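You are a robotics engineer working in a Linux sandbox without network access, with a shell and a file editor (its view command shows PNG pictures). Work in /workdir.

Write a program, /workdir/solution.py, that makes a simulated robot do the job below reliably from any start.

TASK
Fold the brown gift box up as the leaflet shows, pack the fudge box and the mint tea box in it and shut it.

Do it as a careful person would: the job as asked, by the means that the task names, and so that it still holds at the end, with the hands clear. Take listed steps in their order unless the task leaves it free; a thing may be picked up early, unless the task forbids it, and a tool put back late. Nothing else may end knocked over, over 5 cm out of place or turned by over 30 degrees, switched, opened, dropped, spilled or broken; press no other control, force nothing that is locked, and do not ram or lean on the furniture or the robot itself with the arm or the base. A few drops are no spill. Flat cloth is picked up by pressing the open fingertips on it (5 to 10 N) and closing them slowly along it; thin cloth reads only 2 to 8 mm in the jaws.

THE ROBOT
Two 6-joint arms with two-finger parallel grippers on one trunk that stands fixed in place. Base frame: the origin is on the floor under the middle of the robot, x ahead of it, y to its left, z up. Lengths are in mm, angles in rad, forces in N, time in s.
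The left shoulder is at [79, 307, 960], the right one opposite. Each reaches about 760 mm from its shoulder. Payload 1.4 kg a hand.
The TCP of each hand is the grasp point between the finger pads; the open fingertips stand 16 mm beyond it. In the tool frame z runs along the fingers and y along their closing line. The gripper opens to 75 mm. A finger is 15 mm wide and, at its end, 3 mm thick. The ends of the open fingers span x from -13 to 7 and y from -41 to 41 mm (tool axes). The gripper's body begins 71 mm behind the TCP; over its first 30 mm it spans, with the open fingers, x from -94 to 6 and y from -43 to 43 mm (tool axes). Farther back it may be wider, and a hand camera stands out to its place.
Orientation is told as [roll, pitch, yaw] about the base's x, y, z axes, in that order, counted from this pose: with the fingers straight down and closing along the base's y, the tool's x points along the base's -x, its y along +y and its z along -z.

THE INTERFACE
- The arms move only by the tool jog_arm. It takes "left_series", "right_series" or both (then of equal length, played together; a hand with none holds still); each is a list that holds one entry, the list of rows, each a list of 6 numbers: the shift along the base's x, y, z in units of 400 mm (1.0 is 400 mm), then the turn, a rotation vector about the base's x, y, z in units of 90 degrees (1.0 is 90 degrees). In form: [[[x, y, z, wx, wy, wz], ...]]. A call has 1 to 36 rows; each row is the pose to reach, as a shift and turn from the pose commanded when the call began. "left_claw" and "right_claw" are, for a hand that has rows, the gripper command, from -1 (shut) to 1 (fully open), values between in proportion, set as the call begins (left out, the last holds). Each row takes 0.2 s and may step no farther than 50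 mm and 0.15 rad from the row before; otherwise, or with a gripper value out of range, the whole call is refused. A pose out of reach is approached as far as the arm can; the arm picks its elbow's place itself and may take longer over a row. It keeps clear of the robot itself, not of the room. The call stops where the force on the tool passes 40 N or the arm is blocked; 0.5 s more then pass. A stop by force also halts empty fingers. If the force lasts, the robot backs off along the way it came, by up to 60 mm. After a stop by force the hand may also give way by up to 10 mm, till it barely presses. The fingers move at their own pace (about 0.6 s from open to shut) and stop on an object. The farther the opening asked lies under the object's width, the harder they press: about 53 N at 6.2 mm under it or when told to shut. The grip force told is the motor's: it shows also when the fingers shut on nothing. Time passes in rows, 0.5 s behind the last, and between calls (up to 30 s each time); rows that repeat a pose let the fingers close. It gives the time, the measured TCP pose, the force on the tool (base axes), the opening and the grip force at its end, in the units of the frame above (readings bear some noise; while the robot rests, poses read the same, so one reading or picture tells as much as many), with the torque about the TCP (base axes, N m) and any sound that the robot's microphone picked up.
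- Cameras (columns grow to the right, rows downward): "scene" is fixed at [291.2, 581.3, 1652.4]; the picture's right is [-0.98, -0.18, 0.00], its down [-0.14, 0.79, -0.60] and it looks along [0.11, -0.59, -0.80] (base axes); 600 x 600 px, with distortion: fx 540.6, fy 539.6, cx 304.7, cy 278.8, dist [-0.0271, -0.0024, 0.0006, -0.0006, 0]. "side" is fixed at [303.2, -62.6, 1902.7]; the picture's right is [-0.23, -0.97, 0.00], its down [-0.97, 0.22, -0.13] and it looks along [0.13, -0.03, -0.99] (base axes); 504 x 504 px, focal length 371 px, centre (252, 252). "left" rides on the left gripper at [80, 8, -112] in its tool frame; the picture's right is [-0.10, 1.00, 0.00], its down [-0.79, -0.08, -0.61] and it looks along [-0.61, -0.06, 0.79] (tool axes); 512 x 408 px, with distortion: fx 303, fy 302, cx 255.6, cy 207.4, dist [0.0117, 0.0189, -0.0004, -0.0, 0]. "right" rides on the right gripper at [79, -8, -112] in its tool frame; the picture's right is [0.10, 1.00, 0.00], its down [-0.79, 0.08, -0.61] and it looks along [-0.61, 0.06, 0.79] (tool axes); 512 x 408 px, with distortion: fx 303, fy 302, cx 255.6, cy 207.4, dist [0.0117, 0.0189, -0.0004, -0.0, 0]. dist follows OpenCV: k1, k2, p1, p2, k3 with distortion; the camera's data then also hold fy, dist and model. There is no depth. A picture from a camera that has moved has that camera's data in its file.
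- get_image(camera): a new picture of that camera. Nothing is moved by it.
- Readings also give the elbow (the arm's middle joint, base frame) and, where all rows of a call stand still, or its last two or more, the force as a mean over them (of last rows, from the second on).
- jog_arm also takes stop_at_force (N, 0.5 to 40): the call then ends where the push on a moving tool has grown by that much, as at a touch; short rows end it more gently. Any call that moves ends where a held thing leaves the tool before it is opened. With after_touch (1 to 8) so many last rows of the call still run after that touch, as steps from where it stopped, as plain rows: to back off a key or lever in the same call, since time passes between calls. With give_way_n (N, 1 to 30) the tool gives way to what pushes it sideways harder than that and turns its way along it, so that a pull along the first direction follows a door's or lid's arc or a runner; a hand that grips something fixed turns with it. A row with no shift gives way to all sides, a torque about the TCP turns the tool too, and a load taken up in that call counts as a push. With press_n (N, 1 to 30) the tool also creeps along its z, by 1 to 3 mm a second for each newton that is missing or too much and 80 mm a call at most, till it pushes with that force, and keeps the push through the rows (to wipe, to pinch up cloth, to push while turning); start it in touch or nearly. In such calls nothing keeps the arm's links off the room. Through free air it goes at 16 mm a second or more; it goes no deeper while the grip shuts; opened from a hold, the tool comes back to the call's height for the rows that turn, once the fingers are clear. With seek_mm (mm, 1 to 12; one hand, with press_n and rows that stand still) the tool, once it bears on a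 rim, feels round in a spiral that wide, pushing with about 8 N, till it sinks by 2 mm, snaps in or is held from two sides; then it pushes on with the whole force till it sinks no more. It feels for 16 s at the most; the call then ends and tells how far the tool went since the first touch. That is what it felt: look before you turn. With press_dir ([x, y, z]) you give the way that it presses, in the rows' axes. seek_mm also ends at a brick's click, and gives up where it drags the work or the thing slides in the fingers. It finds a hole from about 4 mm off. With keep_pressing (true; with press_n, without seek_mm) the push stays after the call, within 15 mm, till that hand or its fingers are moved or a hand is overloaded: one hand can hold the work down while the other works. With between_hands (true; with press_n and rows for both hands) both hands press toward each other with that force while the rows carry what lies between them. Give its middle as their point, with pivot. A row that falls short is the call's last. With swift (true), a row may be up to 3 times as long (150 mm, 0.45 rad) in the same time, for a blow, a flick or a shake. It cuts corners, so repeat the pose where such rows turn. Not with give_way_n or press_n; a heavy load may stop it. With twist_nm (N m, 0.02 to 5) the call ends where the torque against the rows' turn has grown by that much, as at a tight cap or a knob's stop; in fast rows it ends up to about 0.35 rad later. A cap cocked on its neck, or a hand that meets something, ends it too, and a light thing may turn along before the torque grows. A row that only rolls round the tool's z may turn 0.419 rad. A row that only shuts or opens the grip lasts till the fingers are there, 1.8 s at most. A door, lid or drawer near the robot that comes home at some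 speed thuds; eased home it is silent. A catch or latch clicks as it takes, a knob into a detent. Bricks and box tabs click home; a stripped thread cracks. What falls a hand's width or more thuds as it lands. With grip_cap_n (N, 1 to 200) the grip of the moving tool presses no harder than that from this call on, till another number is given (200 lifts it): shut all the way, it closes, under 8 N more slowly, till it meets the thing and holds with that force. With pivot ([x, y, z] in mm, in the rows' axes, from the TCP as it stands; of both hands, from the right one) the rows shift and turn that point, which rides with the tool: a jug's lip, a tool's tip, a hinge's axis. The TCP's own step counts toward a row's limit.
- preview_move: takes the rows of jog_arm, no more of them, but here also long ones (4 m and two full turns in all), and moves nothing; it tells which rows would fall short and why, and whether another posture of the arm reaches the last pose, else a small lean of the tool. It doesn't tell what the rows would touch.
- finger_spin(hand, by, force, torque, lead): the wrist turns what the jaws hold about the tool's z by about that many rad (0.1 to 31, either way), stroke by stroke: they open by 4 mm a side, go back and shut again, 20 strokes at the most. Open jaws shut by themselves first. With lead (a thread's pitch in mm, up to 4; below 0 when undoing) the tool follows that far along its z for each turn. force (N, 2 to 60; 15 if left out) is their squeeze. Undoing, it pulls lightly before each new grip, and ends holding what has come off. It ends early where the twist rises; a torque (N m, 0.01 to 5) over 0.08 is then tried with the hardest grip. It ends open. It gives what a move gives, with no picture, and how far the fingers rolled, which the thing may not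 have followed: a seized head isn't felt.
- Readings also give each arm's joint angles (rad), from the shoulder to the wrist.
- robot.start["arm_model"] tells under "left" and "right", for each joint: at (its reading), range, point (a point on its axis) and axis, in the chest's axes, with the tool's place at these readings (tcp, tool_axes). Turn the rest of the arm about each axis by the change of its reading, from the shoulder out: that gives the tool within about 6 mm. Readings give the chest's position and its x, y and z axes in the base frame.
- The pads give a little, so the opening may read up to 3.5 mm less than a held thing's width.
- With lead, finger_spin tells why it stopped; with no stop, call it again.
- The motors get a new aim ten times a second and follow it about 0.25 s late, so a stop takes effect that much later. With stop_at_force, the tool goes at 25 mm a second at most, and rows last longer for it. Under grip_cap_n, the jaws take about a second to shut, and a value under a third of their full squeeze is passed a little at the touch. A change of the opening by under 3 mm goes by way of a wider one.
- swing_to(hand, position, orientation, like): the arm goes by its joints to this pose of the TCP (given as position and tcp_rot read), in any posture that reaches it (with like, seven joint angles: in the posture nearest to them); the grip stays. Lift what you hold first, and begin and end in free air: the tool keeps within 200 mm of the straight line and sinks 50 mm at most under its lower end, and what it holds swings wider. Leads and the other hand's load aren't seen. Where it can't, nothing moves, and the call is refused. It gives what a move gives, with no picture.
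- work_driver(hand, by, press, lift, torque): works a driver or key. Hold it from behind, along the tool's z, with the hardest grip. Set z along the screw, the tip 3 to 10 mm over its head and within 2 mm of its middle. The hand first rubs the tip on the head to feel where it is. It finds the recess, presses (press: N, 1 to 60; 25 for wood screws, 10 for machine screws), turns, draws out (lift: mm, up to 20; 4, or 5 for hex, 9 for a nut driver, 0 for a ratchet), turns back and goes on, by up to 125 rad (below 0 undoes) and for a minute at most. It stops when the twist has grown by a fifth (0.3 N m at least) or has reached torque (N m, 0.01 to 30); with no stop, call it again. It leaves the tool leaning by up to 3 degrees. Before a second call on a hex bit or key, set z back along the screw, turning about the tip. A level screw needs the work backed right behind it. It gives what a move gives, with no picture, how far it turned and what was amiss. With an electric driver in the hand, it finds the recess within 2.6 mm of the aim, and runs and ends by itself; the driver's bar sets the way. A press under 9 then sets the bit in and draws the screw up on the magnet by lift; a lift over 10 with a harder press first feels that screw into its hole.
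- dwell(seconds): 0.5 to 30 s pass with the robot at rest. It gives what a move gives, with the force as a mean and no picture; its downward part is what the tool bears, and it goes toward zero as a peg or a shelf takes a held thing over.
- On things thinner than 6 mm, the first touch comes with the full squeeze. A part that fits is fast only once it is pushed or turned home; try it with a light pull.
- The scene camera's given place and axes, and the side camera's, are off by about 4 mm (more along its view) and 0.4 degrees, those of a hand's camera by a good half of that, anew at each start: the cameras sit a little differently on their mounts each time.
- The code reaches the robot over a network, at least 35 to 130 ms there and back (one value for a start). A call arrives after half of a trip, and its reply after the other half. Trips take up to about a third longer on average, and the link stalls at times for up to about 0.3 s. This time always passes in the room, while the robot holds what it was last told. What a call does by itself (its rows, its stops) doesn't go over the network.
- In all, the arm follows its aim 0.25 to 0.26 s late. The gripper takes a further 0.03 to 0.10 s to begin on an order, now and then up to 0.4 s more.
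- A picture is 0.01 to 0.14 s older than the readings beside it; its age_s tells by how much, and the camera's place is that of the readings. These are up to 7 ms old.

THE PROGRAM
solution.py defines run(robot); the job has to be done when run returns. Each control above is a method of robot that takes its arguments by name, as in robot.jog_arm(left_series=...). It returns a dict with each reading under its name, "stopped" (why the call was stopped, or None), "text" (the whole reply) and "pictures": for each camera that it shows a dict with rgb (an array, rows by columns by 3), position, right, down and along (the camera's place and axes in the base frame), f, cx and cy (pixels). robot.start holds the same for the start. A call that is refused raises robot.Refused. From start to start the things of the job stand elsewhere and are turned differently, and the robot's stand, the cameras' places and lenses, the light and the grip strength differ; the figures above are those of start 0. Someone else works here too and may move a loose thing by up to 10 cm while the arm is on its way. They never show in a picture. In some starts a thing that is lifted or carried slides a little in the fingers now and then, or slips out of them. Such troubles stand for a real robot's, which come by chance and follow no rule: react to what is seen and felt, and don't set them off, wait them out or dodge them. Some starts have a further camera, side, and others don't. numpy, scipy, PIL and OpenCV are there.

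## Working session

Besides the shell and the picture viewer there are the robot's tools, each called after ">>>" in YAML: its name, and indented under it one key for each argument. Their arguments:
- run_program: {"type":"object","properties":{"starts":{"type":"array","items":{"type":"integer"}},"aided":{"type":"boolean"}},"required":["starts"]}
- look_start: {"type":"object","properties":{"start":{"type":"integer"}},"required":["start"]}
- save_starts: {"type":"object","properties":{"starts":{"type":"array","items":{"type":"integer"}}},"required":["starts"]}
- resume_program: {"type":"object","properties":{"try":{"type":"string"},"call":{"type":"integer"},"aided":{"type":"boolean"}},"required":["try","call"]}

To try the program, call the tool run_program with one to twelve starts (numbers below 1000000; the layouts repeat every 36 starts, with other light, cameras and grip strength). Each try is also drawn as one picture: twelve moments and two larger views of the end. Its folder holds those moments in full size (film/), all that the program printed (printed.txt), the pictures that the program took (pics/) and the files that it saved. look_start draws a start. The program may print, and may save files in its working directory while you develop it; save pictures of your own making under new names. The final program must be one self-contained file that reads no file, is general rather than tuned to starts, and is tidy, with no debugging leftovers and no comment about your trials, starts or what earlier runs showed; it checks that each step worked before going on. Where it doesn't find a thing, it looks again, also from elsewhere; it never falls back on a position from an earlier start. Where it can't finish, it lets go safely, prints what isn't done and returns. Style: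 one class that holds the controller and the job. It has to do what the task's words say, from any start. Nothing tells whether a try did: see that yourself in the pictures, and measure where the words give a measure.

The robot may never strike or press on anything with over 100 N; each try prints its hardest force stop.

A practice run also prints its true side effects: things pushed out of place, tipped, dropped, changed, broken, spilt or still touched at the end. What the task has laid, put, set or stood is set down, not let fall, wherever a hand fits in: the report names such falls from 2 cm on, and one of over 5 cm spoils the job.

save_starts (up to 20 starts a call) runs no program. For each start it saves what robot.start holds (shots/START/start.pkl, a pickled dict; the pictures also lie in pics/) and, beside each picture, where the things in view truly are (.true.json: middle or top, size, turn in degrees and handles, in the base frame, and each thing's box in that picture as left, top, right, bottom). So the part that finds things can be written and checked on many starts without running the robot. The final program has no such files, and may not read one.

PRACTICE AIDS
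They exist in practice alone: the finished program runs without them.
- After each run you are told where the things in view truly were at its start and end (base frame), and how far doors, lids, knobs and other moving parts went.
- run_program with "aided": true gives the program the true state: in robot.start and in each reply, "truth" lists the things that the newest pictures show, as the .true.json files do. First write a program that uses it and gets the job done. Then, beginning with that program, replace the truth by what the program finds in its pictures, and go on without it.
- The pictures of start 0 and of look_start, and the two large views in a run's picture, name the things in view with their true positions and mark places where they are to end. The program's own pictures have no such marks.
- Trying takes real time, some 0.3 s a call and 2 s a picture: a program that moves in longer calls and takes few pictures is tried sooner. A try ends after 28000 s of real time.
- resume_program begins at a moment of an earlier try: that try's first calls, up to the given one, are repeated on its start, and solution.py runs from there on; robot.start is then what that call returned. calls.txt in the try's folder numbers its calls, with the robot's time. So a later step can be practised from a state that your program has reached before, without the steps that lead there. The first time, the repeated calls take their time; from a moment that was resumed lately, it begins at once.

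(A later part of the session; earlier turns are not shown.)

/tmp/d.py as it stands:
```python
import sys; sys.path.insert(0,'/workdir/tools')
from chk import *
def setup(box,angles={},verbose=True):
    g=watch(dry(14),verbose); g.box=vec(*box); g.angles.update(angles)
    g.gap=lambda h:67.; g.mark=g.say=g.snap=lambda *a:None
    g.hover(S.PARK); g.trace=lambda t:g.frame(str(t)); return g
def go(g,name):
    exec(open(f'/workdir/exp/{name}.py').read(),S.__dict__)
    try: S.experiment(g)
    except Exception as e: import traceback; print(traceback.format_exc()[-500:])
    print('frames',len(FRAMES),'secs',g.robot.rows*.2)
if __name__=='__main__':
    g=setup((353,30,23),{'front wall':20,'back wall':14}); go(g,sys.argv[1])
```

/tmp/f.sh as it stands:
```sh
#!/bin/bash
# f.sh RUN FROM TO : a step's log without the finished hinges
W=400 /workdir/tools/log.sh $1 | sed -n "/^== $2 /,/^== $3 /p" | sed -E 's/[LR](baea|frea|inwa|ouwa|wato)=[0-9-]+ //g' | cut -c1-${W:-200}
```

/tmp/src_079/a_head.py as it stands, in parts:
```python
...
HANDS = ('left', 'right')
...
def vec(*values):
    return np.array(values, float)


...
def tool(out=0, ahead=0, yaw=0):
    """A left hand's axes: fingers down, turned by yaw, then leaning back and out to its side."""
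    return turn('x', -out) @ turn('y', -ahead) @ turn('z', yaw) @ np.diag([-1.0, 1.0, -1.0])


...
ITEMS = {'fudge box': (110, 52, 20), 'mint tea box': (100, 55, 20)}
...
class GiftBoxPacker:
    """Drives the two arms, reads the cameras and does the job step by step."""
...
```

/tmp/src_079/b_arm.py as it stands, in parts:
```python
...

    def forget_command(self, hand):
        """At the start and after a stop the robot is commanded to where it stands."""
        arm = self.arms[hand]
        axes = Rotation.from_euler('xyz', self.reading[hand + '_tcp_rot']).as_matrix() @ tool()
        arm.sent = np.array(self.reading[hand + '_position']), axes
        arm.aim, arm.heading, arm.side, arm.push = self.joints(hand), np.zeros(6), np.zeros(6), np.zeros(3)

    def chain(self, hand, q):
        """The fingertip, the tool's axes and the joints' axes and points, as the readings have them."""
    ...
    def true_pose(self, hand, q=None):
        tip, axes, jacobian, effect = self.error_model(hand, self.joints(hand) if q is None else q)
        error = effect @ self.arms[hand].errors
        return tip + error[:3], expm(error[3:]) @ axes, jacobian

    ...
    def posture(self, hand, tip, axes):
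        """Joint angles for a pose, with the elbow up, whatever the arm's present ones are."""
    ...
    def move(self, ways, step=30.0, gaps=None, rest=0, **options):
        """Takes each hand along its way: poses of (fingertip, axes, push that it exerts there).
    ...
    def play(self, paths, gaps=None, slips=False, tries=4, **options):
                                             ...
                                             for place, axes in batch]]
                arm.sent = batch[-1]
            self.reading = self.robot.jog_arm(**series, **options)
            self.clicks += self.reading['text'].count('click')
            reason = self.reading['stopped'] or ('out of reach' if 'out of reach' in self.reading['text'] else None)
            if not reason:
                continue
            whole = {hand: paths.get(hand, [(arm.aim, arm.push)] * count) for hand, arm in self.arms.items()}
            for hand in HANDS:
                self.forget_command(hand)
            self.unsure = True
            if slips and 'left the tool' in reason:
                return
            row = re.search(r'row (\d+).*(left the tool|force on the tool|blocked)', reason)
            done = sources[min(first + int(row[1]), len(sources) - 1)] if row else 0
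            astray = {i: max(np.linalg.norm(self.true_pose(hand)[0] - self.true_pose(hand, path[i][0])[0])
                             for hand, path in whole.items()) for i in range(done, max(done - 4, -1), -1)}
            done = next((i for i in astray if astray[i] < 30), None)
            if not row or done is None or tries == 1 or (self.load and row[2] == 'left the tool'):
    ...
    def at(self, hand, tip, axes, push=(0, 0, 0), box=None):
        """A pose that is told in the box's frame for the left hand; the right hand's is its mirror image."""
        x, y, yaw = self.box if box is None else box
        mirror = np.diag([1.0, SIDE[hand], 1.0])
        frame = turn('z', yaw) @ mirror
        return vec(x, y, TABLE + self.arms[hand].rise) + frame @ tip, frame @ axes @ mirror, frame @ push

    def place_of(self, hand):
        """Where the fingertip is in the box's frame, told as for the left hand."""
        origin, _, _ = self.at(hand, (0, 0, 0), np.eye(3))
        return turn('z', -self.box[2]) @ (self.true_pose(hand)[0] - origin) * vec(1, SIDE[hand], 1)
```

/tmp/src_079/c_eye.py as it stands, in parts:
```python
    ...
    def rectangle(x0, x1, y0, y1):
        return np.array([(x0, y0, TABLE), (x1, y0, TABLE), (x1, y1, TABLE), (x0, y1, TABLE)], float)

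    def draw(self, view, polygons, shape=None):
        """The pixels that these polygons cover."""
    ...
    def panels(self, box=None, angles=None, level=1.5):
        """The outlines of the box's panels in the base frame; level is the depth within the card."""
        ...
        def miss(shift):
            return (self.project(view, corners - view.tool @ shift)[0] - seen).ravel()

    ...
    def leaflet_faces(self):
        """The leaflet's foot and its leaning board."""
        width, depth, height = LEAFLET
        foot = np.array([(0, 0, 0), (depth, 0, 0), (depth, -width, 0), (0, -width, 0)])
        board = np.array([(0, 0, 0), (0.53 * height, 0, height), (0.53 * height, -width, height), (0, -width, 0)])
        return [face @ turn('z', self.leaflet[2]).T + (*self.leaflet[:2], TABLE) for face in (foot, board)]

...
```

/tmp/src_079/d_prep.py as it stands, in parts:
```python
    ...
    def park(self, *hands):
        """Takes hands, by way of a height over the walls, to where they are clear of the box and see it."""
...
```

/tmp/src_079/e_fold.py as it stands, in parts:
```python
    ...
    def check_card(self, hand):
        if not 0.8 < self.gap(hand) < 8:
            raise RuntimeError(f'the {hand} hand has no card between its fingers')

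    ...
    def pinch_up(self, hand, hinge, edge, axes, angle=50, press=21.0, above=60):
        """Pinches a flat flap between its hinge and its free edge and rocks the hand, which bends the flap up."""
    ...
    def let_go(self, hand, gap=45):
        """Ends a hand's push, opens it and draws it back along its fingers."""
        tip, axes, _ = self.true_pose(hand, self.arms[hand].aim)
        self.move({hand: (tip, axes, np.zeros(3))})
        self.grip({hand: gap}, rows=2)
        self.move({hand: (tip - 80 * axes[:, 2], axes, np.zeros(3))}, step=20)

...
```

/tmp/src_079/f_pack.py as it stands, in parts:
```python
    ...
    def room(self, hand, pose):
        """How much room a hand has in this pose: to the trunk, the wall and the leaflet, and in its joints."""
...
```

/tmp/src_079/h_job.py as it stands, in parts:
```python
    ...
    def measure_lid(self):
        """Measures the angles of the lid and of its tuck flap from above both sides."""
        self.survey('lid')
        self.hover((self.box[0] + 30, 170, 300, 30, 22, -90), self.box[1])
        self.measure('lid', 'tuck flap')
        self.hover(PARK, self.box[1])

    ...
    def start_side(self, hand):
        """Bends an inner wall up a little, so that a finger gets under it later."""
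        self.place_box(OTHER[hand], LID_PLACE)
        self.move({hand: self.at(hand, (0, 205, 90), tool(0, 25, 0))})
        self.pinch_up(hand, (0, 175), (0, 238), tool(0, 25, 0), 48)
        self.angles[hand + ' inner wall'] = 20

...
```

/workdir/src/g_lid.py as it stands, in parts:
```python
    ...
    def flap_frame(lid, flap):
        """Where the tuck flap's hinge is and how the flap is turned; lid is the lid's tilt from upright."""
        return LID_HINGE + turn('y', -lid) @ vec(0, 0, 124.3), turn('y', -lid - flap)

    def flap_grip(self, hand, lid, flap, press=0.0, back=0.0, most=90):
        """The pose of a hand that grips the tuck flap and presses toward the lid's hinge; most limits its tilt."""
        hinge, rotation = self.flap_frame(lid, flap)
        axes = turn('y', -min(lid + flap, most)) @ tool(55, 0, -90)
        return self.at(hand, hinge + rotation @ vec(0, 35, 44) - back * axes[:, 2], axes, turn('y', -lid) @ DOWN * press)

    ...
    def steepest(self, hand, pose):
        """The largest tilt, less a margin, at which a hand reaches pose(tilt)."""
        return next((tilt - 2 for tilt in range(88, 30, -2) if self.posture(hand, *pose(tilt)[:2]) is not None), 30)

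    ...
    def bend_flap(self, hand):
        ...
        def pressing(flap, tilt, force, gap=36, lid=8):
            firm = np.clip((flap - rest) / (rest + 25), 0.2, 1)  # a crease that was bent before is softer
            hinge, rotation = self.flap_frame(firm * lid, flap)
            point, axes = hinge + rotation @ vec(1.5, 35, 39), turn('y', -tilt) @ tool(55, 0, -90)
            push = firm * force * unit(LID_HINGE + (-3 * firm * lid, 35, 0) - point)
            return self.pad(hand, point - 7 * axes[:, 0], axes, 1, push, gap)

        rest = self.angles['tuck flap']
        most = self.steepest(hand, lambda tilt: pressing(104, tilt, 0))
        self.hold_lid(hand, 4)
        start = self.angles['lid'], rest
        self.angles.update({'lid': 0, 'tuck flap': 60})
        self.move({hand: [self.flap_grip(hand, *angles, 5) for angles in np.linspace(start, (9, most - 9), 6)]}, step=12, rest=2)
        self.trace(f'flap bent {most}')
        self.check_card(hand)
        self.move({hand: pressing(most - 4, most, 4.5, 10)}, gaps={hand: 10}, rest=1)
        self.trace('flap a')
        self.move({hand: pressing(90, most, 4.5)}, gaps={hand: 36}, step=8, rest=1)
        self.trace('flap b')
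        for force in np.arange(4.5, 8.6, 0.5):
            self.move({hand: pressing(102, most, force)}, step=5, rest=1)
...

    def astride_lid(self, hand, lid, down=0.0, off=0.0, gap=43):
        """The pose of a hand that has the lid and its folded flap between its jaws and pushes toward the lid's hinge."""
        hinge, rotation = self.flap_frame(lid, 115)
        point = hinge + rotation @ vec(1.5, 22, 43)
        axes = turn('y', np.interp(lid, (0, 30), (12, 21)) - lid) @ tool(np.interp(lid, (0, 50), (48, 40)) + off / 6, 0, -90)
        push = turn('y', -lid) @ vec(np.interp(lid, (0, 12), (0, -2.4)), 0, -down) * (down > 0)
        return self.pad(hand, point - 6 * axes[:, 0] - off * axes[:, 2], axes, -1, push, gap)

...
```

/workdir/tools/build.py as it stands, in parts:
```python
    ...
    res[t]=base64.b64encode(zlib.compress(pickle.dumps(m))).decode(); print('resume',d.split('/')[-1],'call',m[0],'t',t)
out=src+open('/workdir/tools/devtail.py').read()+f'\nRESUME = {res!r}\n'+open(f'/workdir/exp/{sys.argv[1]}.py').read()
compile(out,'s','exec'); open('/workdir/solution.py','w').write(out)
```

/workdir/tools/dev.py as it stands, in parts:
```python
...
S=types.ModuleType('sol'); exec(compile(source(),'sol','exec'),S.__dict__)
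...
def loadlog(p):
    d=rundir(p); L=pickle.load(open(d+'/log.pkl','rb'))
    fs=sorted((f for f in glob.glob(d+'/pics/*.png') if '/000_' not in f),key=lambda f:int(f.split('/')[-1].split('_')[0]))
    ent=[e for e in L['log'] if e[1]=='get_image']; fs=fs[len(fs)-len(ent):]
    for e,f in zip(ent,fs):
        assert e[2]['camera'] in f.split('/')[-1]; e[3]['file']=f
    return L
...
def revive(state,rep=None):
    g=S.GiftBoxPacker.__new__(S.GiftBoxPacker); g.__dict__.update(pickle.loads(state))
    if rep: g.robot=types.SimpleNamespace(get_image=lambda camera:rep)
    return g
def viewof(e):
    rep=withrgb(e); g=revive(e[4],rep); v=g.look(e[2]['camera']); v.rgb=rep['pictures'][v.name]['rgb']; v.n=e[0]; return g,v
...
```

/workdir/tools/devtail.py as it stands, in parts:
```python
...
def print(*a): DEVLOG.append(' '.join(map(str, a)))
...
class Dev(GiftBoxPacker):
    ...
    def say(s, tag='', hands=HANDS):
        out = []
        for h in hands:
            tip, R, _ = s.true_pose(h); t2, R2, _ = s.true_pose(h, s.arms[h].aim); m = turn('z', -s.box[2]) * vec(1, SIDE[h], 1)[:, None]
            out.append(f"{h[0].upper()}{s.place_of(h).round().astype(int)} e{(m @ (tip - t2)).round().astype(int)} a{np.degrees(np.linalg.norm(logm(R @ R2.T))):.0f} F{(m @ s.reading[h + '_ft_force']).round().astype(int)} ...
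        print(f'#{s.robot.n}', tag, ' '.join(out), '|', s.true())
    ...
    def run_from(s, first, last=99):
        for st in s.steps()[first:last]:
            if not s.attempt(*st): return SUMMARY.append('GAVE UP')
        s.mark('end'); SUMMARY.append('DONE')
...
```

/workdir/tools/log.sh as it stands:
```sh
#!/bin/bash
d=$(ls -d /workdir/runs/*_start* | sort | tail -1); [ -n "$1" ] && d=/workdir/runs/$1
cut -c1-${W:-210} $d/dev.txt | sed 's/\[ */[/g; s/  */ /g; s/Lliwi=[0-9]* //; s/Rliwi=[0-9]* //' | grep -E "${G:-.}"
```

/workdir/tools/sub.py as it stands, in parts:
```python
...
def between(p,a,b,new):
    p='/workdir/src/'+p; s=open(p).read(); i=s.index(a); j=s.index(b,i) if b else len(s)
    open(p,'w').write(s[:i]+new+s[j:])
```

```bash
cd /workdir && sed -n '/^def viewof/,/^def /p;/^def dry/,/^def /p' tools/dev.py; cat > /tmp/q2.py <<'E'
import sys,itertools; sys.path.insert(0,'/tmp')
from d import *
L=loadlog('079_start23'); e=next(e for e in L['log'] if e[0]==518); g,v=viewof(e); 
g.box=vec(400,0,0); g.table=(g.table[0],g.table[1],g.table[2],g.table[3]); print(g.table)
# camera in tool frame
cp=v.tool.T@(v.position-v.tip); ca=v.tool.T@v.axes; clear=v.clear.copy()
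import copy
names=list(S.PANELS); k=names.index('tuck flap'); res=[]
for dx,y,z,out,ah in itertools.product((-30,0,30,60),(110,140,170,200),(280,320,360,400),(20,30,40,50,60),(0,10,22,34)):
    tip,ax,_=g.at('left',(400+dx,y,z),S.tool(out,ah,-90),box=(0,0,0))
    w=copy.copy(v); w.position=tip+ax@cp; w.axes=ax@ca
    bare=g.draw(w,[g.rectangle(*g.table)])&~g.draw(w,g.leaflet_faces())&clear; sc=[]
    for lid,fl in ((0,30),(0,75),(20,35),(20,70),(40,60)):
        a=g.panels(angles={'lid':lid,'tuck flap':fl-10}); b=g.panels(angles={'lid':lid,'tuck flap':fl+10})
        sc.append(((g.draw(w,a)^g.draw(w,b))&bare).sum())
    if min(sc)>100: res.append((min(sc),sc,(dx,y,z,out,ah),tip,ax))
res.sort(key=lambda r:-r[0]); n=0
for r in res:
    if all(g.posture('left',r[3]+d,r[4]) is not None for d in ((0,0,0),(-25,0,0),(25,20,0))):
        print(r[:3], round(g.room('left',(r[3],r[4])))); n+=1
        if n>20: break
E
python3 /tmp/q2.py
```

```text
def dry(s=0):
    r=Dry(start(s)); g=S.GiftBoxPacker(r); r.job=g; return g
def rundir(p): return sorted(glob.glob(f'/workdir/runs/{p}*'))[0]
def viewof(e):
    rep=withrgb(e); g=revive(e[4],rep); v=g.look(e[2]['camera']); v.rgb=rep['pictures'][v.name]['rgb']; v.n=e[0]; return g,v
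def overlay(g,v,polys,im=None,col=(255,255,0)):
(np.float64(235.0), np.float64(920.0), np.float64(-540.0), np.float64(645.0))
(np.int64(734), [np.int64(734), np.int64(900), np.int64(1700), np.int64(1176), np.int64(1228)], (60, 110, 360, 50, 22)) 30
(np.int64(727), [np.int64(727), np.int64(770), np.int64(1496), np.int64(839), np.int64(1445)], (60, 110, 360, 40, 22)) 20
(np.int64(708), [np.int64(721), np.int64(708), np.int64(1369), np.int64(762), np.int64(1147)], (60, 110, 400, 40, 22)) 2
(np.int64(690), [np.int64(1559), np.int64(690), np.int64(2450), np.int64(942), np.int64(759)], (60, 110, 320, 40, 34)) 49
(np.int64(654), [np.int64(767), np.int64(654), np.int64(1295), np.int64(777), np.int64(1041)], (60, 140, 400, 50, 22)) 16
(np.int64(650), [np.int64(656), np.int64(650), np.int64(1159), np.int64(806), np.int64(1000)], (30, 110, 360, 50, 10)) 19
(np.int64(644), [np.int64(925), np.int64(644), np.int64(1191), np.int64(818), np.int64(897)], (60, 110, 400, 50, 22)) 16
(np.int64(633), [np.int64(1922), np.int64(633), np.int64(2090), np.int64(699), np.int64(658)], (30, 110, 360, 50, 34)) 51
(np.int64(621), [np.int64(633), np.int64(623), np.int64(1748), np.int64(621), np.int64(664)], (60, 170, 360, 40, 34)) 40
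(np.int64(607), [np.int64(625), np.int64(607), np.int64(1430), np.int64(784), np.int64(1090)], (60, 170, 400, 50, 22)) 15
(np.int64(606), [np.int64(611), np.int64(606), np.int64(1188), np.int64(636), np.int64(1286)], (60, 140, 400, 40, 22)) 4
(np.int64(596), [np.int64(596), np.int64(667), np.int64(1321), np.int64(780), np.int64(1501)], (60, 140, 360, 40, 22)) 21
(np.int64(595), [np.int64(869), np.int64(625), np.int64(1961), np.int64(658), np.int64(595)], (60, 140, 360, 40, 34)) 39
(np.int64(576), [np.int64(2233), np.int64(576), np.int64(1217), np.int64(893), np.int64(947)], (0, 110, 360, 50, 34)) 56
(np.int64(575), [np.int64(785), np.int64(575), np.int64(1078), np.int64(1088), np.int64(1247)], (60, 110, 360, 50, 10)) 7
(np.int64(574), [np.int64(605), np.int64(574), np.int64(1159), np.int64(629), np.int64(1882)], (0, 110, 280, 30, 0)) 5
(np.int64(573), [np.int64(584), np.int64(635), np.int64(1038), np.int64(573), np.int64(2010)], (30, 110, 320, 30, 10)) 9
(np.int64(568), [np.int64(617), np.int64(568), np.int64(1702), np.int64(602), np.int64(733)], (60, 110, 360, 30, 34)) 30
(np.int64(557), [np.int64(1255), np.int64(557), np.int64(1249), np.int64(641), np.int64(854)], (0, 110, 400, 50, 34)) 45
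(np.int64(555), [np.int64(555), np.int64(583), np.int64(1145), np.int64(576), np.int64(1648)], (60, 110, 360, 30, 22)) 9
(np.int64(546), [np.int64(1052), np.int64(546), np.int64(1865), np.int64(708), np.int64(1189)], (30, 110, 360, 50, 22)) 38
```

```bash
cd /workdir && python3 - <<'E'
import sys; sys.path.insert(0,'/workdir/tools'); from sub import *
between('g_lid.py',"        self.move({hand: [self.flap_grip(hand, *angles, 5) for angles in np.linspace(start","    def astride_lid",
'''        self.move({hand: [self.flap_grip(hand, *angles, 5) for angles in np.linspace(start, (-4, most + 10), 6)]}, step=12, rest=8)
        self.trace(f'flap softened {most}')
        self.move({hand: self.flap_grip(hand, 9, most - 4, 5)}, step=12, rest=1)
        self.trace('flap bent')
        self.check_card(hand)
        self.move({hand: pressing(most - 1, most + 3, 4.5, 10)}, gaps={hand: 10}, rest=1)
        self.trace('flap a')
        self.move({hand: pressing(90, most, 4.5)}, gaps={hand: 36}, step=8, rest=1)
        self.trace('flap b')
        for force in np.arange(4.5, 8.6, 0.5):
            self.move({hand: pressing(102, most, force)}, step=5, rest=1)
            self.trace(f'flap {force:.1f}')
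            if self.miss(hand)[2] < 3:
                break
        self.move({hand: pressing(104, most, 0.8 * force, lid=-1)}, step=6, rest=1)
        self.trace('upright')
        if abs(self.miss(hand)[2]) > 10:
            self.angles.update({'lid': 10, 'tuck flap': 45})
            raise RuntimeError('the tuck flap does not bend')

''')
sub('h_job.py','(self.box[0] + 30, 170, 300, 30, 22, -90)','(self.box[0] + 50, 130, 360, 45, 30, -90)')
E
sed -n '/def bend_flap/,/def astride_lid/p' src/g_lid.py | tail -5
python3 /tmp/l2.py 2>&1 | cut -c1-120 | grep -v hover
cat > exp/lidr.py <<'E'
def experiment(g):
    global MAX_FAILS
    MAX_FAILS = 4
    Dev.only = 'lid|tuck|back wall'; Dev.fine = 0
    g.angles.update({'lid': 0, 'tuck flap': 0}); g.items = dict.fromkeys(ITEMS)
    def trace(s, tag): s.say(tag, [h for h in HANDS if s.place_of(h)[1] < 290] or HANDS)
    Dev.trace = trace
    Dev.steepest = lambda s, h, p: GiftBoxPacker.steepest(s, h, p) - (0 if s.fails else 22)
    g.let_go('left')
    g.run_from(16)
E
python3 tools/build.py lidr 047_start14 wings
```

```text
        if abs(self.miss(hand)[2]) > 10:
            self.angles.update({'lid': 10, 'tuck flap': 45})
            raise RuntimeError('the tuck flap does not bend')

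    def astride_lid(self, hand, lid, down=0.0, off=0.0, gap=43):
(400, 0, 0) 0 0
    flap bent
(386, 20, 6) 0 0
call 2 play<hold_lid : joint 7 r4
    flap bent
call 10 play<bend_flap : joint 7 r4
call 32 play<draw_back : joint 6 l3
call 35 play<park : joint 6 l3
(414, -20, -6) 0 0
    flap bent
(370, 0, 0) 20 70
le "/tmp/l2.py", line 15, in <module>
    try: g.bend_flap('right'); g.take_lid('left'); g.lower_lid('left'); g.press_shut('right'); g.park()
         ~~~~~~~~~~~^^^^^^^^^
  File "sol", line 1398, in bend_flap
  File "sol", line 251, in move
RuntimeError: the right arm cannot reach [351. -35. 924.]

(400, 0, 0) 40 80
call 2 play<hold_lid : joint 8 r3
le "/tmp/l2.py", line 15, in <module>
    try: g.bend_flap('right'); g.take_lid('left'); g.lower_lid('left'); g.press_shut('right'); g.park()
         ~~~~~~~~~~~^^^^^^^^^
  File "sol", line 1398, in bend_flap
  File "sol", line 251, in move
RuntimeError: the right arm cannot reach [349. -35. 881.]

(400, 0, 0) 3 60
    flap bent
call 10 play<bend_flap : joint 8 r4
resume 047_start14 call 421 t 707.9
```

>>> resume_program:
  try: "047_start14"
  call: 421
  aided: true

```text
start 14: the program ran to its end; ended at 885 s after 121 calls; force stops 0; side effects: none; picture: runs/080_start14/film.png
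truly, at the start (base frame, mm): brown gift box middle [305.0, -44.0, 741.0], turned -75.0 degrees; fudge box middle [209.0, 333.0, 750.0], turned -4.0 degrees; brown gift box inside top [309.0, -43.0, 743.0], turned -75.0 degrees; mint tea box middle [247.0, -374.0, 750.0], turned 145.0 degrees; brown gift box left outer wall middle [268.0, 87.0, 741.0], turned to 0.0 degrees (shut 90.0, open 0.0); brown gift box left back ear middle [362.0, 105.0, 741.0], turned to 0.0 degrees (shut 90.0, open 0.0); brown gift box left wall top middle [259.0, 122.0, 741.0], turned to 0.0 degrees (shut 90.0, open 0.0); brown gift box left inner wall middle [249.0, 156.0, 741.0], turned to 0.0 degrees (shut 90.0, open 0.0); brown gift box back wall middle [398.0, -18.0, 741.0], turned to -0.0 degrees (shut 90.0, open 0.0); brown gift box left front ear middle [179.0, 55.0, 741.0], turned to -0.0 degrees (shut 90.0, open 0.0); brown gift box left lid wing middle [459.0, 119.0, 741.0], turned to 0.0 degrees (shut 90.0, open 0.0); brown gift box right front ear middle [247.0, -193.0, 741.0], turned to -0.0 degrees (shut 90.0, open 0.0); brown gift box right outer wall middle [341.0, -175.0, 741.0], turned to 0.0 degrees (shut 90.0, open 0.0); brown gift box right wall top middle [351.0, -210.0, 741.0], turned to 0.0 degrees (shut 90.0, open 0.0); brown gift box front wall middle [212.0, -70.0, 741.0], turned to 0.0 degrees (shut 90.0, open 0.0); brown gift box lid middle [489.0, 7.0, 741.0], turned to -0.0 degrees (shut 90.0, open 0.0)
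truly, at the end (base frame, mm): brown gift box middle [396.0, -2.0, 741.0], turned -95.0 degrees; box leaflet middle [629.0, -363.0, 873.0], turned -96.0 degrees; brown gift box right wall top middle [387.0, -101.0, 807.0], turned to 78.3 degrees (shut 90.0, open 0.0); brown gift box left wall top middle [405.0, 98.0, 807.0], turned to 80.6 degrees (shut 90.0, open 0.0); brown gift box right outer wall middle [387.0, -105.0, 774.0], turned to 89.7 degrees (shut 90.0, open 0.0); brown gift box right inner wall middle [388.0, -98.0, 776.0], turned to 100.9 degrees (shut 90.0, open 0.0); brown gift box left outer wall middle [406.0, 101.0, 774.0], turned to 89.6 degrees (shut 90.0, open 0.0); brown gift box right lid wing middle [388.0, -93.0, 780.0], turned to 89.9 degrees (shut 90.0, open 0.0); brown gift box left inner wall middle [405.0, 94.0, 776.0], turned to 98.7 degrees (shut 90.0, open 0.0); brown gift box lid middle [397.0, -2.0, 804.0], turned to 90.9 degrees (shut 90.0, open 0.0); brown gift box front wall middle [332.0, 4.0, 774.0], turned to 89.2 degrees (shut 90.0, open 0.0); brown gift box tuck flap middle [335.0, 4.0, 773.0], turned to 88.7 degrees (shut 90.0, open 0.0); brown gift box back wall middle [460.0, -7.0, 774.0], turned to 91.2 degrees (shut 90.0, open 0.0)
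truly, parts that move: brown gift box left outer wall turns from 90 (shut) to 0 (open) degrees: 0 at the start, 0 to 90.1 on the way, 89.6 at the end; brown gift box left back ear turns from 90 (shut) to 0 (open) degrees: 0 at the start, 0 to 89.6 on the way, 89.6 at the end; brown gift box left wall top turns from 90 (shut) to 0 (open) degrees: 0 at the start, 0 to 81.6 on the way, 80.6 at the end; brown gift box left inner wall turns from 90 (shut) to 0 (open) degrees: 0 at the start, 0 to 98.7 on the way, 98.7 at the end; brown gift box back wall turns from 90 (shut) to 0 (open) degrees: -0 at the start, -0 to 91.2 on the way, 91.2 at the end; brown gift box left front ear turns from 90 (shut) to 0 (open) degrees: -0 at the start, -0 to 89.7 on the way, 89.6 at the end; brown gift box left lid wing turns from 90 (shut) to 0 (open) degrees: 0 at the start, 0 to 89.1 on the way, 89.1 at the end; brown gift box right front ear turns from 90 (shut) to 0 (open) degrees: -0 at the start, -0 to 89.6 on the way, 89.6 at the end
[16 #442 bend_flap<shut_lid: the tuck flap does not bend] DONE
```

```bash
cd /workdir && W=150 /tmp/f.sh 080_start14 16 end | sed -E 's/ a[0-9]+ / /g; s/, 74[0-9]\]/]/' | head -60
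```

```text
== 16 call 424 t=711 bawa=88 box[396, -4]-1/0
 tuck the flap in and shut the lid f[404, 40, 753]-1/0 m[407, -43, 753]178/0
#429 EST 0.45 [399.5 0.8 -1.6] d[1.6 -0.2 -0.3] | bawa=88 box[396, -4]-1/0
#433 lid held R[70 33 234] e[-2 -2 0] F[-4 -1 4] g2.1 | bawa=88 li=-2 tufl=2 box[396, -3]-1/0
#434 flap softened 52 R[36 32 217] e[-2 -3 3] F[-1 1 6] g1.7 | bawa=88 li=2 tufl=60 box[394, -4]0/2
#435 flap bent R[10 33 217] e[0 -2 4] F[1 1 5] g1.7 | bawa=88 li=11 tufl=49 box[394, -4]0/0
#436 flap a R[12 34 211] e[3 3 1] F[-2 2 5] g10.6 | bawa=88 li=10 tufl=50 box[394, -4]0/0
#437 flap b R[5 32 188] e[10 1 13] F[0 0 6] g36.6 | bawa=89 li=14 tufl=45 box[394, -4]0/0
#438 flap 4.5 R[7 31 182] e[11 0 15] F[-1 1 6] g36.7 | bawa=90 li=15 tufl=43 box[394, -4]0/0
#439 flap 5.0 R[6 31 181] e[10 0 14] F[1 -1 6] g36.7 | bawa=91 li=15 tufl=42 box[394, -4]0/0
#440 flap 5.5 R[4 32 176] e[8 1 9] F[1 -1 4] g36.9 | bawa=91 li=18 tufl=35 box[394, -4]0/0
#441 flap 6.0 R[-1 35 167] e[3 4 0] F[1 0 5] g36.9 | bawa=91 li=24 tufl=31 box[394, -4]0/0
#442 upright R[16 39 161] e[1 7 -12] F[-1 1 2] g36.8 | bawa=91 li=21 tufl=30 box[394, -4]0/0
#442 FAIL bend_flap<shut_lid L[-30 348 189] e[-1 3 -1] F[2 0 1] g45.1 R[16 39 161] e[1 7 -12] F[-1 1 2] g36.8 | bawa=91 li=21 tufl=30 box[394, -
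Trouble in the step "tuck the flap in and shut the lid": the tuck flap does not bend.
#452 EST 0.37 [382.8 1.1 -5.7] d[-16.7 0.3 -4. ] li=18 | bawa=91 li=9 tufl=30 box[383, -4]-5/0
#457 EST 0.43 [388.7 0.4 -5.7] d[5.9 -0.7 -0. ] li=18 tufl=22 | bawa=91 li=9 tufl=30 box[383, -4]-5/0
#461 box held L[-45 73 70] e[-2 -3 6] F[-1 1 11] g0.1 | bawa=91 li=9 tufl=30 box[383, -4]-5/0
#465 lid held L[-45 73 69] e[-2 -2 5] F[-2 -1 11] g0.1 R[7 37 219] e[2 2 -1] F[2 -3 -2] g2.1 | bawa=91 li=12 tufl=25 box[383, -4]-6/0
#466 lid raised L[-45 73 69] e[-2 -2 5] F[-2 0 12] g0.1 R[126 36 214] e[-4 1 -6] F[-4 1 1] g2.1 | bawa=84 li=-23 tufl=21 box[383, -4]-6/0
#471 lid free L[-44 73 70] e[-1 -2 6] F[-2 0 11] g0.1 R[37 101 279] e[4 0 5] F[1 0 -2] g74.5 | bawa=88 li=-4 tufl=24 box[383, -4]-6/0
#478 EST 0.39 [386.4 -0.4 -6.5] d[-2.3 -0.8 -0.8] li=-1 | bawa=88 li=-4 tufl=24 box[383, -4]-6/0
#483 EST 0.42 [386.6 -1.8 -6.4] d[0.3 -1.4 0.1] li=-1 tufl=21 | bawa=88 li=-4 tufl=24 box[383, -4]-6/0
#489 EST 0.44 [386. -1.8 -6.5] d[-0.6 -0.1 -0. ] | bawa=88 li=-4 tufl=24 box[383, -4]-6/0
#493 held L[-67 47 34] e[-2 2 -1] F[-1 1 10] g1.9 | bawa=88 li=-4 tufl=24 box[397, -2]-1/0
#501 EST 0.38 [401.5 2.1 -1.3] d[1.5 2.1 -1.3] | bawa=88 li=-4 tufl=24 box[397, -2]-1/0
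#505 lid held R[62 35 233] e[3 0 1] F[2 -1 6] g2.0 | bawa=88 li=-5 tufl=26 box[396, -1]-1/0
#506 flap softened 74 R[32 35 201] e[1 0 3] F[0 0 5] g2.0 | bawa=88 li=-4 tufl=87 box[395, -2]-1/0
#507 flap bent R[5 35 202] e[1 0 4] F[1 0 5] g2.0 | bawa=88 li=9 tufl=74 box[395, -2]-1/0
#508 flap a R[5 35 193] e[1 4 -1] F[-1 0 2] g10.4 | bawa=88 li=8 tufl=85 box[395, -2]-1/0
#509 flap b R[2 35 168] e[2 4 -2] F[-1 1 5] g36.9 | bawa=88 li=8 tufl=102 box[395, -2]-1/0
#510 flap 4.5 R[4 36 160] e[3 5 -2] F[-2 0 5] g36.9 | bawa=88 li=8 tufl=114 box[395, -2]-1/0
#511 upright R[22 35 169] e[2 4 1] F[-1 1 1] g36.8 | bawa=88 tufl=110 box[395, -2]-1/0
#513 astride L[54 18 181] e[-2 -4 5] F[-5 1 -1] g63.6 R[22 36 169] e[2 5 1] F[-1 1 2] g36.8 | bawa=87 tufl=111 box[395, -2]-1/0
#514 handed L[52 15 178] e[-1 -3 5] F[0 0 1] g51.6 R[21 35 163] e[2 4 -5] F[-1 2 3] g36.8 | bawa=87 tufl=118 box[395, -2]-1/0
#515 handed L[47 15 175] e[-1 -3 1] F[2 0 1] g42.7 R[20 35 159] e[0 4 -9] F[-1 1 2] g36.6 | bawa=87 tufl=121 box[398, -3]1/0
#516 handed L[46 16 174] e[-2 -2 1] F[0 0 3] g42.7 R[19 33 163] e[0 2 -5] F[-1 0 -1] g36.6 | bawa=87 tufl=121 box[398, -3]1/0
#519 box held L[46 16 174] e[-2 -2 0] F[1 -1 2] g42.7 R[-44 74 63] e[-1 -2 2] F[-1 0 7] g0.0 | bawa=87 tufl=121 box[399, -1]0/0
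#520 12 (2.3) L[18 15 163] e[-9 -3 -3] F[3 0 4] g43.1 R[-44 75 63] e[-1 -2 2] F[0 -1 7] g0.0 | bawa=91 li=12 tufl=122 box[399, -1]0/0
#521 22 (2.0) L[6 15 156] e[-5 -3 -1] F[4 -1 4] g43.1 R[-44 75 63] e[-1 -2 2] F[-1 -1 7] g0.0 | bawa=91 li=20 tufl=122 box[399, -1]0/0
#522 32 (3.0) L[-6 14 147] e[-2 -3 2] F[2 -1 5] g43.3 R[-44 75 63] e[-1 -2 2] F[0 -1 7] g0.0 | bawa=91 li=29 tufl=122 box[399, -1]0/0
#525 44 (3.0) L[-23 15 127] e[-4 -3 -1] F[1 -1 4] g43.1 R[-56 133 116] e[2 0 2] F[0 0 -1] g0.0 | bawa=91 li=44 tufl=121 box[399, -1]0/0
#526 54 (2.6) L[-32 15 111] e[-4 -3 -1] F[1 -1 2] g43.1 R[-55 133 117] e[2 -1 3] F[0 -2 -1] g0.0 | bawa=91 li=55 tufl=121 box[399, -1]0/0
#527 62 (2.2) L[-42 16 91] e[-8 -1 -8] F[0 -1 2] g43.0 R[-55 133 117] e[2 -1 3] F[0 -2 -1] g0.0 | bawa=91 li=69 tufl=116 box[399, 0]0/0
#528 71 (0.0) L[-37 14 87] e[1 -3 4] F[-2 0 5] g42.7 R[-55 133 117] e[2 -1 3] F[-1 -1 -1] g0.0 | bawa=91 li=71 tufl=115 box[409, -2]1/0
#530 taken L[-37 14 87] e[0 -3 4] F[-1 0 5] g42.3 R[-18 49 103] e[10 -2 5] F[1 1 4] g0.0 | bawa=91 li=71 tufl=115 box[409, -2]1/0
#532 let go L[-80 64 123] e[2 -1 3] F[1 -1 -1] g74.9 R[-21 51 99] e[8 0 1] F[1 1 3] g0.0 | bawa=91 li=72 tufl=102 box[403, 2]-3/0
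#533 shut L[-81 66 120] e[0 0 0] F[1 -2 -2] g74.9 R[-33 55 71] e[1 4 0] F[0 2 13] g0.0 | bawa=91 li=91 tufl=89 box[396, -2]-5/0
#542 EST 0.55 [398.6 3.2 -5.2] d[-2.9 1.2 -3.9] | bawa=91 li=91 tufl=89 box[396, -2]-5/0
#542 SHOWS lid 0.95 true 90.9
== end call 542 t=885 bawa=91 li=91 tufl=89 box[396, -2]-5/0
```

```bash
cd /workdir && W=230 /tmp/f.sh 079_start28 4 6 | cut -c1-260; python3 - <<'E'
import sys; sys.path.insert(0,'/workdir/tools')
from chk import *
L=loadlog('079_start28')
for e in L['log']:
    if e[0] in (234,235,253,254,272,273): print(e[0], np.degrees(e[3]['right_joint angles']).round(), e[3]['right_position'], [l for l in e[3]['text'].split('\n') if 'reach' in l or 'allow' in l][:3])
g=revive(L['end']); print(np.degrees(g.arms['right'].limits).round().tolist())
E
```

```text
== 4 call 207 t=295 bawa=83 frwa=83 box[392, 9, 741]-1/0
 lift the left side f[451, 451, 750]36/0 m[250, -340, 750]-45/0
#212 EST 0.60 [390.7 9.9 -0.8] d[0.6 -0.8 -0.1] | bawa=83 frwa=83 box[392, 9, 741]-1/0
#218 EST 0.51 [393. 8.9 -1.5] d[2.4 -1. -0.7] | bawa=83 frwa=83 box[392, 9, 741]-1/0
#220 pinched L[-3 206 4] e[-3 -1 2] a1 F[-1 1 24] g68.1 R[-6 343 191] e[-2 -1 1] a0 F[2 1 0] g0.2 | bawa=83 frwa=83 box[392, 11, 742]-1/0
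#221 rocked L[-3 193 31] e[-3 0 3] a1 F[-2 2 26] g62.7 R[-6 343 191] e[-2 -1 1] a0 F[2 1 0] g0.2 | bawa=83 frwa=83 box[392, 10, 742]-1/0
== 5 call 222 t=314 bawa=82 frwa=83 box[392, 12, 742]-1/0
 lift the right side f[451, 451, 750]36/0 m[250, -340, 750]-45/0
#227 EST 0.56 [391.1 12.2 -1.1] d[-1.9 3.2 0.4] | bawa=82 frwa=83 box[392, 12, 742]-1/0
#233 EST 0.57 [394.7 12.7 -0.7] d[3.6 0.6 0.4] | bawa=82 frwa=83 box[392, 12, 742]-1/0
 #235 NOTE ["right hand out of reach, approached as far as the arm can: row 1 (row 1: the arm would meet the robot's body; short by 6.0 mm and 0.017 rad)"]
#235 FAIL grip<pinch_up<start_side L[-22 341 188] e[0 0 0] a0 F[-2 0 -2] g74.6 R[-11 205 -1] e[0 0 0] a0 F[0 0 23] g67.1 | bawa=82 frwa=83 box[392, 10, 742]-1/0
Trouble in the step "lift the right side": the arms stopped: out of reach.
 #238 NOTE ["right hand out of reach, approached as far as the arm can: row 1 (row 1: the arm would meet the robot's body; short by 19.0 mm and 0.017 rad)"]
#247 EST 0.42 [390.8 6.7 -4.3] d[-3.9 -6. -3.6] | bawa=82 frwa=83 box[385, 6, 741]-3/0
#253 EST 0.44 [391.1 6.7 -3.3] d[0.3 -0.1 0.9] | bawa=80 frwa=82 box[385, 6, 741]-3/0
 #254 NOTE ["right hand out of reach, approached as far as the arm can: row 12 (row 12: the arm would meet the robot's body; short by 17.0 mm and 0.052 rad)"]
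#254 FAIL pinch_up<start_side L[-32 351 190] e[0 0 0] a0 F[2 1 1] g74.6 R[-7 205 2] e[0 0 0] a0 F[2 -2 16] g74.5 | bawa=80 frwa=82 box[385, 6, 741]-3/0
Trouble in the step "lift the right side": the arms stopped: out of reach.
 #257 NOTE ["right hand out of reach, approached as far as the arm can: row 1 (row 1: the arm would meet the robot's body; short by 15.0 mm and 0.017 rad)"]
#266 EST 0.42 [386.1 2.8 -5.1] d[-5. -3.9 -1.7] | bawa=80 frwa=82 box[379, 3, 741]-4/0
#272 EST 0.46 [385.6 3.6 -5.5] d[-0.4 0.8 -0.4] | bawa=78 frwa=82 box[379, 3, 741]-4/0
 #273 NOTE ["right hand out of reach, approached as far as the arm can: row 10 (row 10: the arm would meet the robot's body; short by 3.0 mm and 0.017 rad)"]
#273 FAIL pinch_up<start_side L[-38 346 190] e[0 0 0] a0 F[1 1 0] g74.6 R[-3 206 4] e[0 0 0] a0 F[2 0 13] g74.7 | bawa=78 frwa=82 box[379, 3, 741]-4/0
Trouble in the step "lift the right side": the arms stopped: out of reach.
 #276 NOTE ["right hand out of reach, approached as far as the arm can: row 1 (row 1: the arm would meet the robot's body; short by 13.0 mm and 0.017 rad)"]
#285 EST 0.41 [374.7 0.3 -6.1] d[-10.9 -3.3 -0.6] | bawa=78 frwa=82 box[374, 1, 741]-6/0
#289 held L[-69 44 34] e[-4 -1 -1] a1 F[0 0 11] g2.1 R[-20 344 188] e[0 2 -2] a1 F[-2 -1 0] g74.7 | bawa=75 frwa=90 box[396, -1, 742]-1/0
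#297 EST 0.51 [394.3 0.8 -0.8] d[-5.7 0.8 -0.8] | bawa=75 frwa=84 box[396, -1, 741]-1/0
#303 EST 0.42 [397.8 -0.2 -0.5] d[3.5 -0.9 0.4] | bawa=75 frwa=84 box[396, -1, 741]-1/0
#305 pinched L[-22 347 189] e[-1 2 -1] a1 F[-2 -1 -1] g45.0 R[-8 204 1] e[-8 -2 -1] a2 F[1 0 21] g63.6 | bawa=75 frwa=84 box[395, -4, 742]-1/0
#306 rocked L[-22 347 188] e[-2 2 -2] a1 F[-1 0 -1] g45.0 R[-5 194 26] e[-5 3 0] a2 F[2 3 24] g58.3 | bawa=75 frwa=84 box[395, -4, 742]-1/0
== 6 call 307 t=409 bawa=75 frwa=84 box[395, -4, 741]-1/0
234 [ 20.  22.   0. 138.  -8.  96.  20.] [374.3, -188.7, 763.3] ["left joints allow a turn about the tool's z of: [0.524, -3.665]", "right joints allow a turn about the tool's z of: [1.745, -2.618]"]
235 [ 20.  22.   0. 138.  -8.  96.  20.] [373.1, -188.0, 761.6] ["right hand out of reach, approached as far as the arm can: row 1 (row 1: the arm would meet the robot's body; short by 6.0 mm and 0.017 rad)", "left joints allow a turn about the tool's z of: [0.524, -3.665]", "right joints allow a turn about the tool's z of: [1.745, -2.618]"]Traceback (most recent call last):
  File "<stdin>", line 5, in <module>
KeyError: 'right_joint angles'
```

```bash
cd /workdir && grep -l "meet the robot" runs/0[4-8]*/dev.txt | head -20; grep -h "meet the robot" runs/0[4-8]*/dev.txt | cut -c1-60 | head -20; cat > /tmp/q3.py <<'E'
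import sys; sys.path.insert(0,'/tmp')
from d import *
L=loadlog('079_start28'); g=revive(L['marks']['5'][1]); 
for box in ((394.7,12.7,-.7),(391,6.7,-3.3),(385.6,3.6,-5.5),(397.8,-.2,-.5),(415,0,0)):
  for lean in (25,15):
    g.box=vec(*box); h='right'
    tip,ax,push=g.at(h,(0,206,3),S.tool(0,lean,0),(0,0,-21)); q=g.posture(h,tip,ax); J=g.true_pose(h,q)[2]; q2=q+push@J[:3]/S.STIFFNESS
    t,a,axis,pt=g.chain(h,q2); print(box,lean,'cmd tip',t.round(),'cam',(t+a@vec(80,0,-128)).round(),'wrist',pt[4].round(),'elbow',pt[2].round(),np.degrees(q2).round())
E
python3 /tmp/q3.py
```

```text
runs/056_start28/dev.txt
runs/056_start9/dev.txt
runs/057_start14/dev.txt
runs/079_start28/dev.txt
   #300 NOTE ["right hand out of reach, approached as far as
   #303 NOTE ["right hand out of reach, approached as far as
   #319 NOTE ["right hand out of reach, approached as far as
   #322 NOTE ["right hand out of reach, approached as far as
   #338 NOTE ["right hand out of reach, approached as far as
   #341 NOTE ["right hand out of reach, approached as far as
   #363 NOTE ["right hand out of reach, approached as far as
   #550 NOTE ["left hand out of reach, approached as far as 
   #235 NOTE ["right hand out of reach, approached as far as
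   #238 NOTE ["right hand out of reach, approached as far as
   #254 NOTE ["right hand out of reach, approached as far as
   #257 NOTE ["right hand out of reach, approached as far as
   #273 NOTE ["right hand out of reach, approached as far as
   #276 NOTE ["right hand out of reach, approached as far as
(394.7, 12.7, -0.7) 25 cmd tip [ 302. -217.  710.] cam [ 196. -210.  817.] wrist [ 341. -190.  904.] elbow [ 189. -250. 1196.] [ 21.  27. 141.   2.  98.  20.]
(394.7, 12.7, -0.7) 15 cmd tip [ 326. -210.  712.] cam [ 230. -204.  828.] wrist [ 383. -189.  903.] elbow [ 210. -248. 1185.] [ 19.  32. 130.  12.  95.  19.]
(391, 6.7, -3.3) 25 cmd tip [ 291. -221.  712.] cam [ 184. -209.  819.] wrist [ 329. -194.  907.] elbow [ 180. -253. 1200.] [ 22.  24. 144.   1.  99.  23.]
(391, 6.7, -3.3) 15 cmd tip [ 314. -215.  715.] cam [ 218. -204.  830.] wrist [ 370. -194.  906.] elbow [ 201. -252. 1190.] [ 19.  29. 133.  11.  96.  21.]
(385.6, 3.6, -5.5) 25 cmd tip [ 280. -223.  715.] cam [ 173. -207.  820.] wrist [ 316. -195.  909.] elbow [ 171. -254. 1204.] [ 22.  22. 147.   0. 100.  25.]
(385.6, 3.6, -5.5) 15 cmd tip [ 303. -217.  717.] cam [ 206. -202.  832.] wrist [ 357. -196.  908.] elbow [ 192. -254. 1195.] [ 19.  27. 136.  10.  96.  24.]
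(397.8, -0.2, -0.5) 25 cmd tip [ 304. -227.  710.] cam [ 199. -221.  817.] wrist [ 345. -204.  904.] elbow [ 190. -256. 1196.] [ 19.  26. 141.   1.  97.  17.]
(397.8, -0.2, -0.5) 15 cmd tip [ 329. -221.  712.] cam [ 233. -216.  829.] wrist [ 386. -202.  903.] elbow [ 211. -255. 1185.] [ 17.  31. 130.  12.  94.  17.]
(415, 0, 0) 25 cmd tip [ 321. -227.  706.] cam [ 216. -222.  815.] wrist [ 363. -205.  900.] elbow [ 203. -255. 1190.] [ 17.  29. 137.   3.  96.  16.]
(415, 0, 0) 15 cmd tip [ 346. -221.  709.] cam [ 251. -217.  826.] wrist [ 405. -203.  899.] elbow [ 223. -254. 1177.] [ 16.  35. 125.  14.  94.  15.]
```

View /workdir/runs/079_start28/film.png

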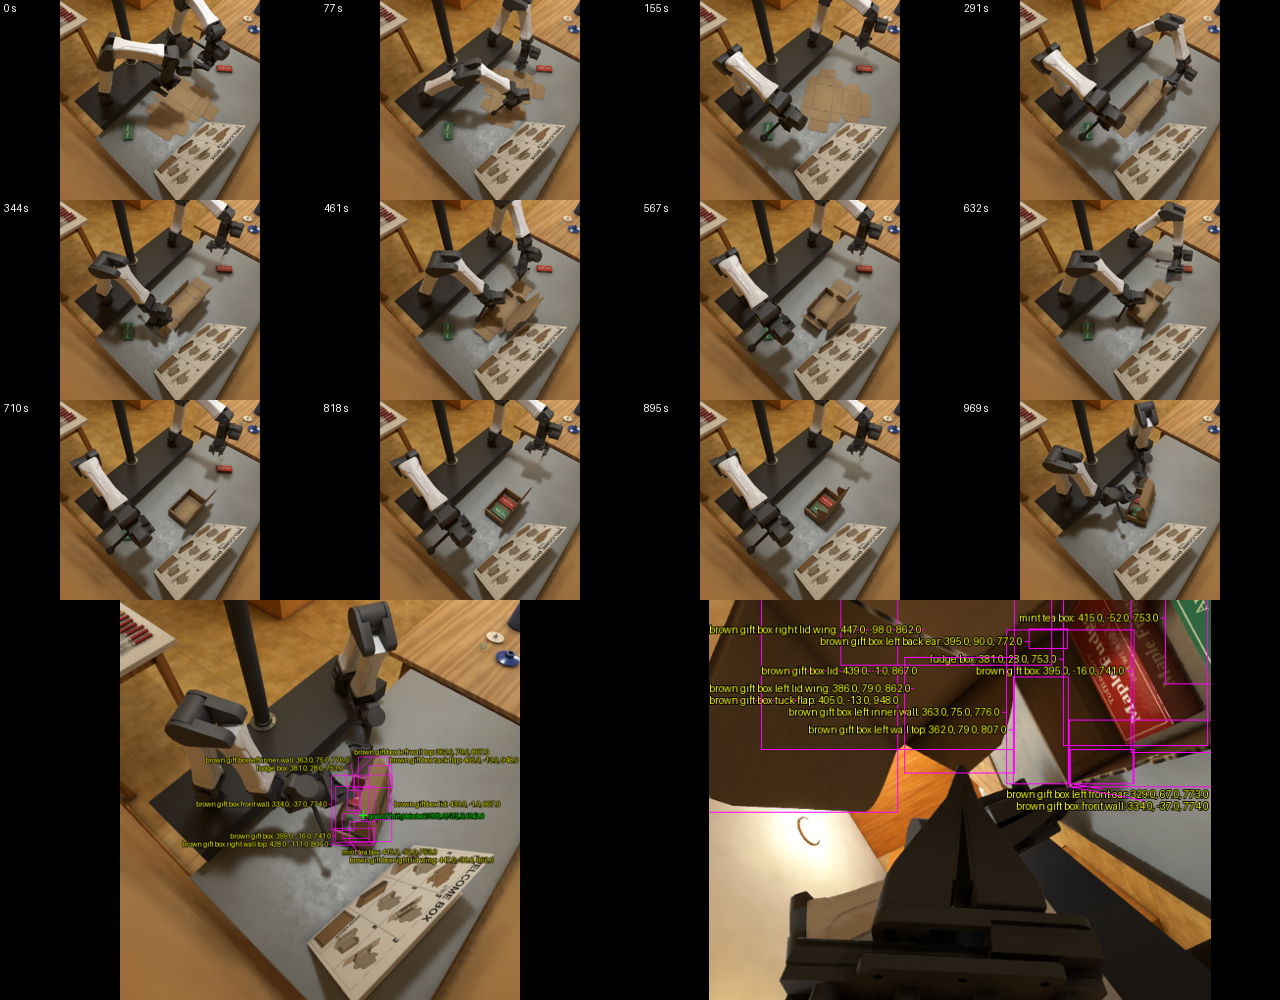

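```bash
cd /workdir && python3 - <<'E'
import sys; sys.path.insert(0,'/workdir/tools'); from sub import *
sub('h_job.py','''        self.move({hand: self.at(hand, (0, 205, 90), tool(0, 25, 0))})
        self.pinch_up(hand, (0, 175), (0, 238), tool(0, 25, 0), 48)''','''        self.move({hand: self.at(hand, (6, 205, 90), tool(0, 21, 0))})
        self.pinch_up(hand, (6, 175), (6, 238), tool(0, 21, 0), 48)''')
sub('b_arm.py','''    def forget_command(self, hand):
        """At the start and after a stop the robot is commanded to where it stands."""
        arm = self.arms[hand]
        axes = Rotation.from_euler('xyz', self.reading[hand + '_tcp_rot']).as_matrix() @ tool()
        arm.sent = np.array(self.reading[hand + '_position']), axes
''','''    def forget_command(self, hand, stopped=True):
        """Goes on from where the hand stands. At the start and after a stop the robot's command lies there too."""
        arm = self.arms[hand]
        if stopped:
            axes = Rotation.from_euler('xyz', self.reading[hand + '_tcp_rot']).as_matrix() @ tool()
            arm.sent = np.array(self.reading[hand + '_position']), axes
''','''            for hand in HANDS:
                self.forget_command(hand)
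            self.unsure = True''','''            for hand in HANDS:
                self.forget_command(hand, bool(self.reading['stopped']))
            self.unsure = True''')
E
cat > /tmp/q4.py <<'E'
import sys; sys.path.insert(0,'/tmp')
from d import *
for box in ((386,20,6),(414,-20,-6),(400,0,0)):
    print(box); g=setup(box,{'front wall':84,'back wall':84}); g.place_box=lambda *a:0; g.measure=lambda *a,**k:0; g.gap=lambda h:62.
    for h in S.HANDS: g.start_side(h); g.park()
E
python3 /tmp/q4.py | cut -c1-140; python3 tools/build.py all
```

```text
(386, 20, 6)
call 1 hover<setup : joint 7 r4
call 6 pinch_up<start_side : l.j5/li, l.j5/tufl, l.j5/Lliwi, l.f-/Lliwi, l.f+/Lliwi
call 7 pinch_up<start_side : l.f-/bawa, l.f-/li, l.f-/Lbaea, l.f-/Louwa, l.f-/Lliwi, l.j5/li, l.j5/tufl
call 13 pinch_up<start_side : r.j5/li, r.j5/tufl, r.j5/Rliwi, r.f+/Rliwi, r.f-/Rliwi
call 14 pinch_up<start_side : r.f+/bawa, r.f+/li, r.f+/Rbaea, r.f+/Rouwa, r.f+/Rliwi, r.j5/li, r.j5/tufl
(414, -20, -6)
call 1 hover<setup : joint 7 r4
call 6 pinch_up<start_side : l.j5/li, l.j5/tufl, l.j5/Lliwi, l.f-/Lliwi, l.f+/Lliwi
call 7 pinch_up<start_side : l.f-/bawa, l.f-/li, l.f-/Lbaea, l.f-/Louwa, l.f-/Lliwi, l.j5/li, l.j5/tufl
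call 13 pinch_up<start_side : r.j5/li, r.j5/tufl, r.j5/Rliwi, r.f+/Rliwi, r.f-/Rliwi
call 14 pinch_up<start_side : r.f+/bawa, r.f+/li, r.f+/Rbaea, r.f+/Rouwa, r.f+/Rliwi, r.j5/li, r.j5/tufl
(400, 0, 0)
call 1 hover<setup : joint 7 r4
call 6 pinch_up<start_side : l.j5/li, l.j5/tufl, l.j5/Lliwi, l.f-/Lliwi, l.f+/Lliwi
call 7 pinch_up<start_side : l.f-/bawa, l.f-/li, l.f-/Lbaea, l.f-/Louwa, l.f-/Lliwi, l.j5/li, l.j5/tufl
call 13 pinch_up<start_side : r.j5/li, r.j5/tufl, r.j5/Rliwi, r.f+/Rliwi, r.f-/Rliwi
call 14 pinch_up<start_side : r.f+/bawa, r.f+/li, r.f+/Rbaea, r.f+/Rouwa, r.f+/Rliwi, r.j5/li, r.j5/tufl
```

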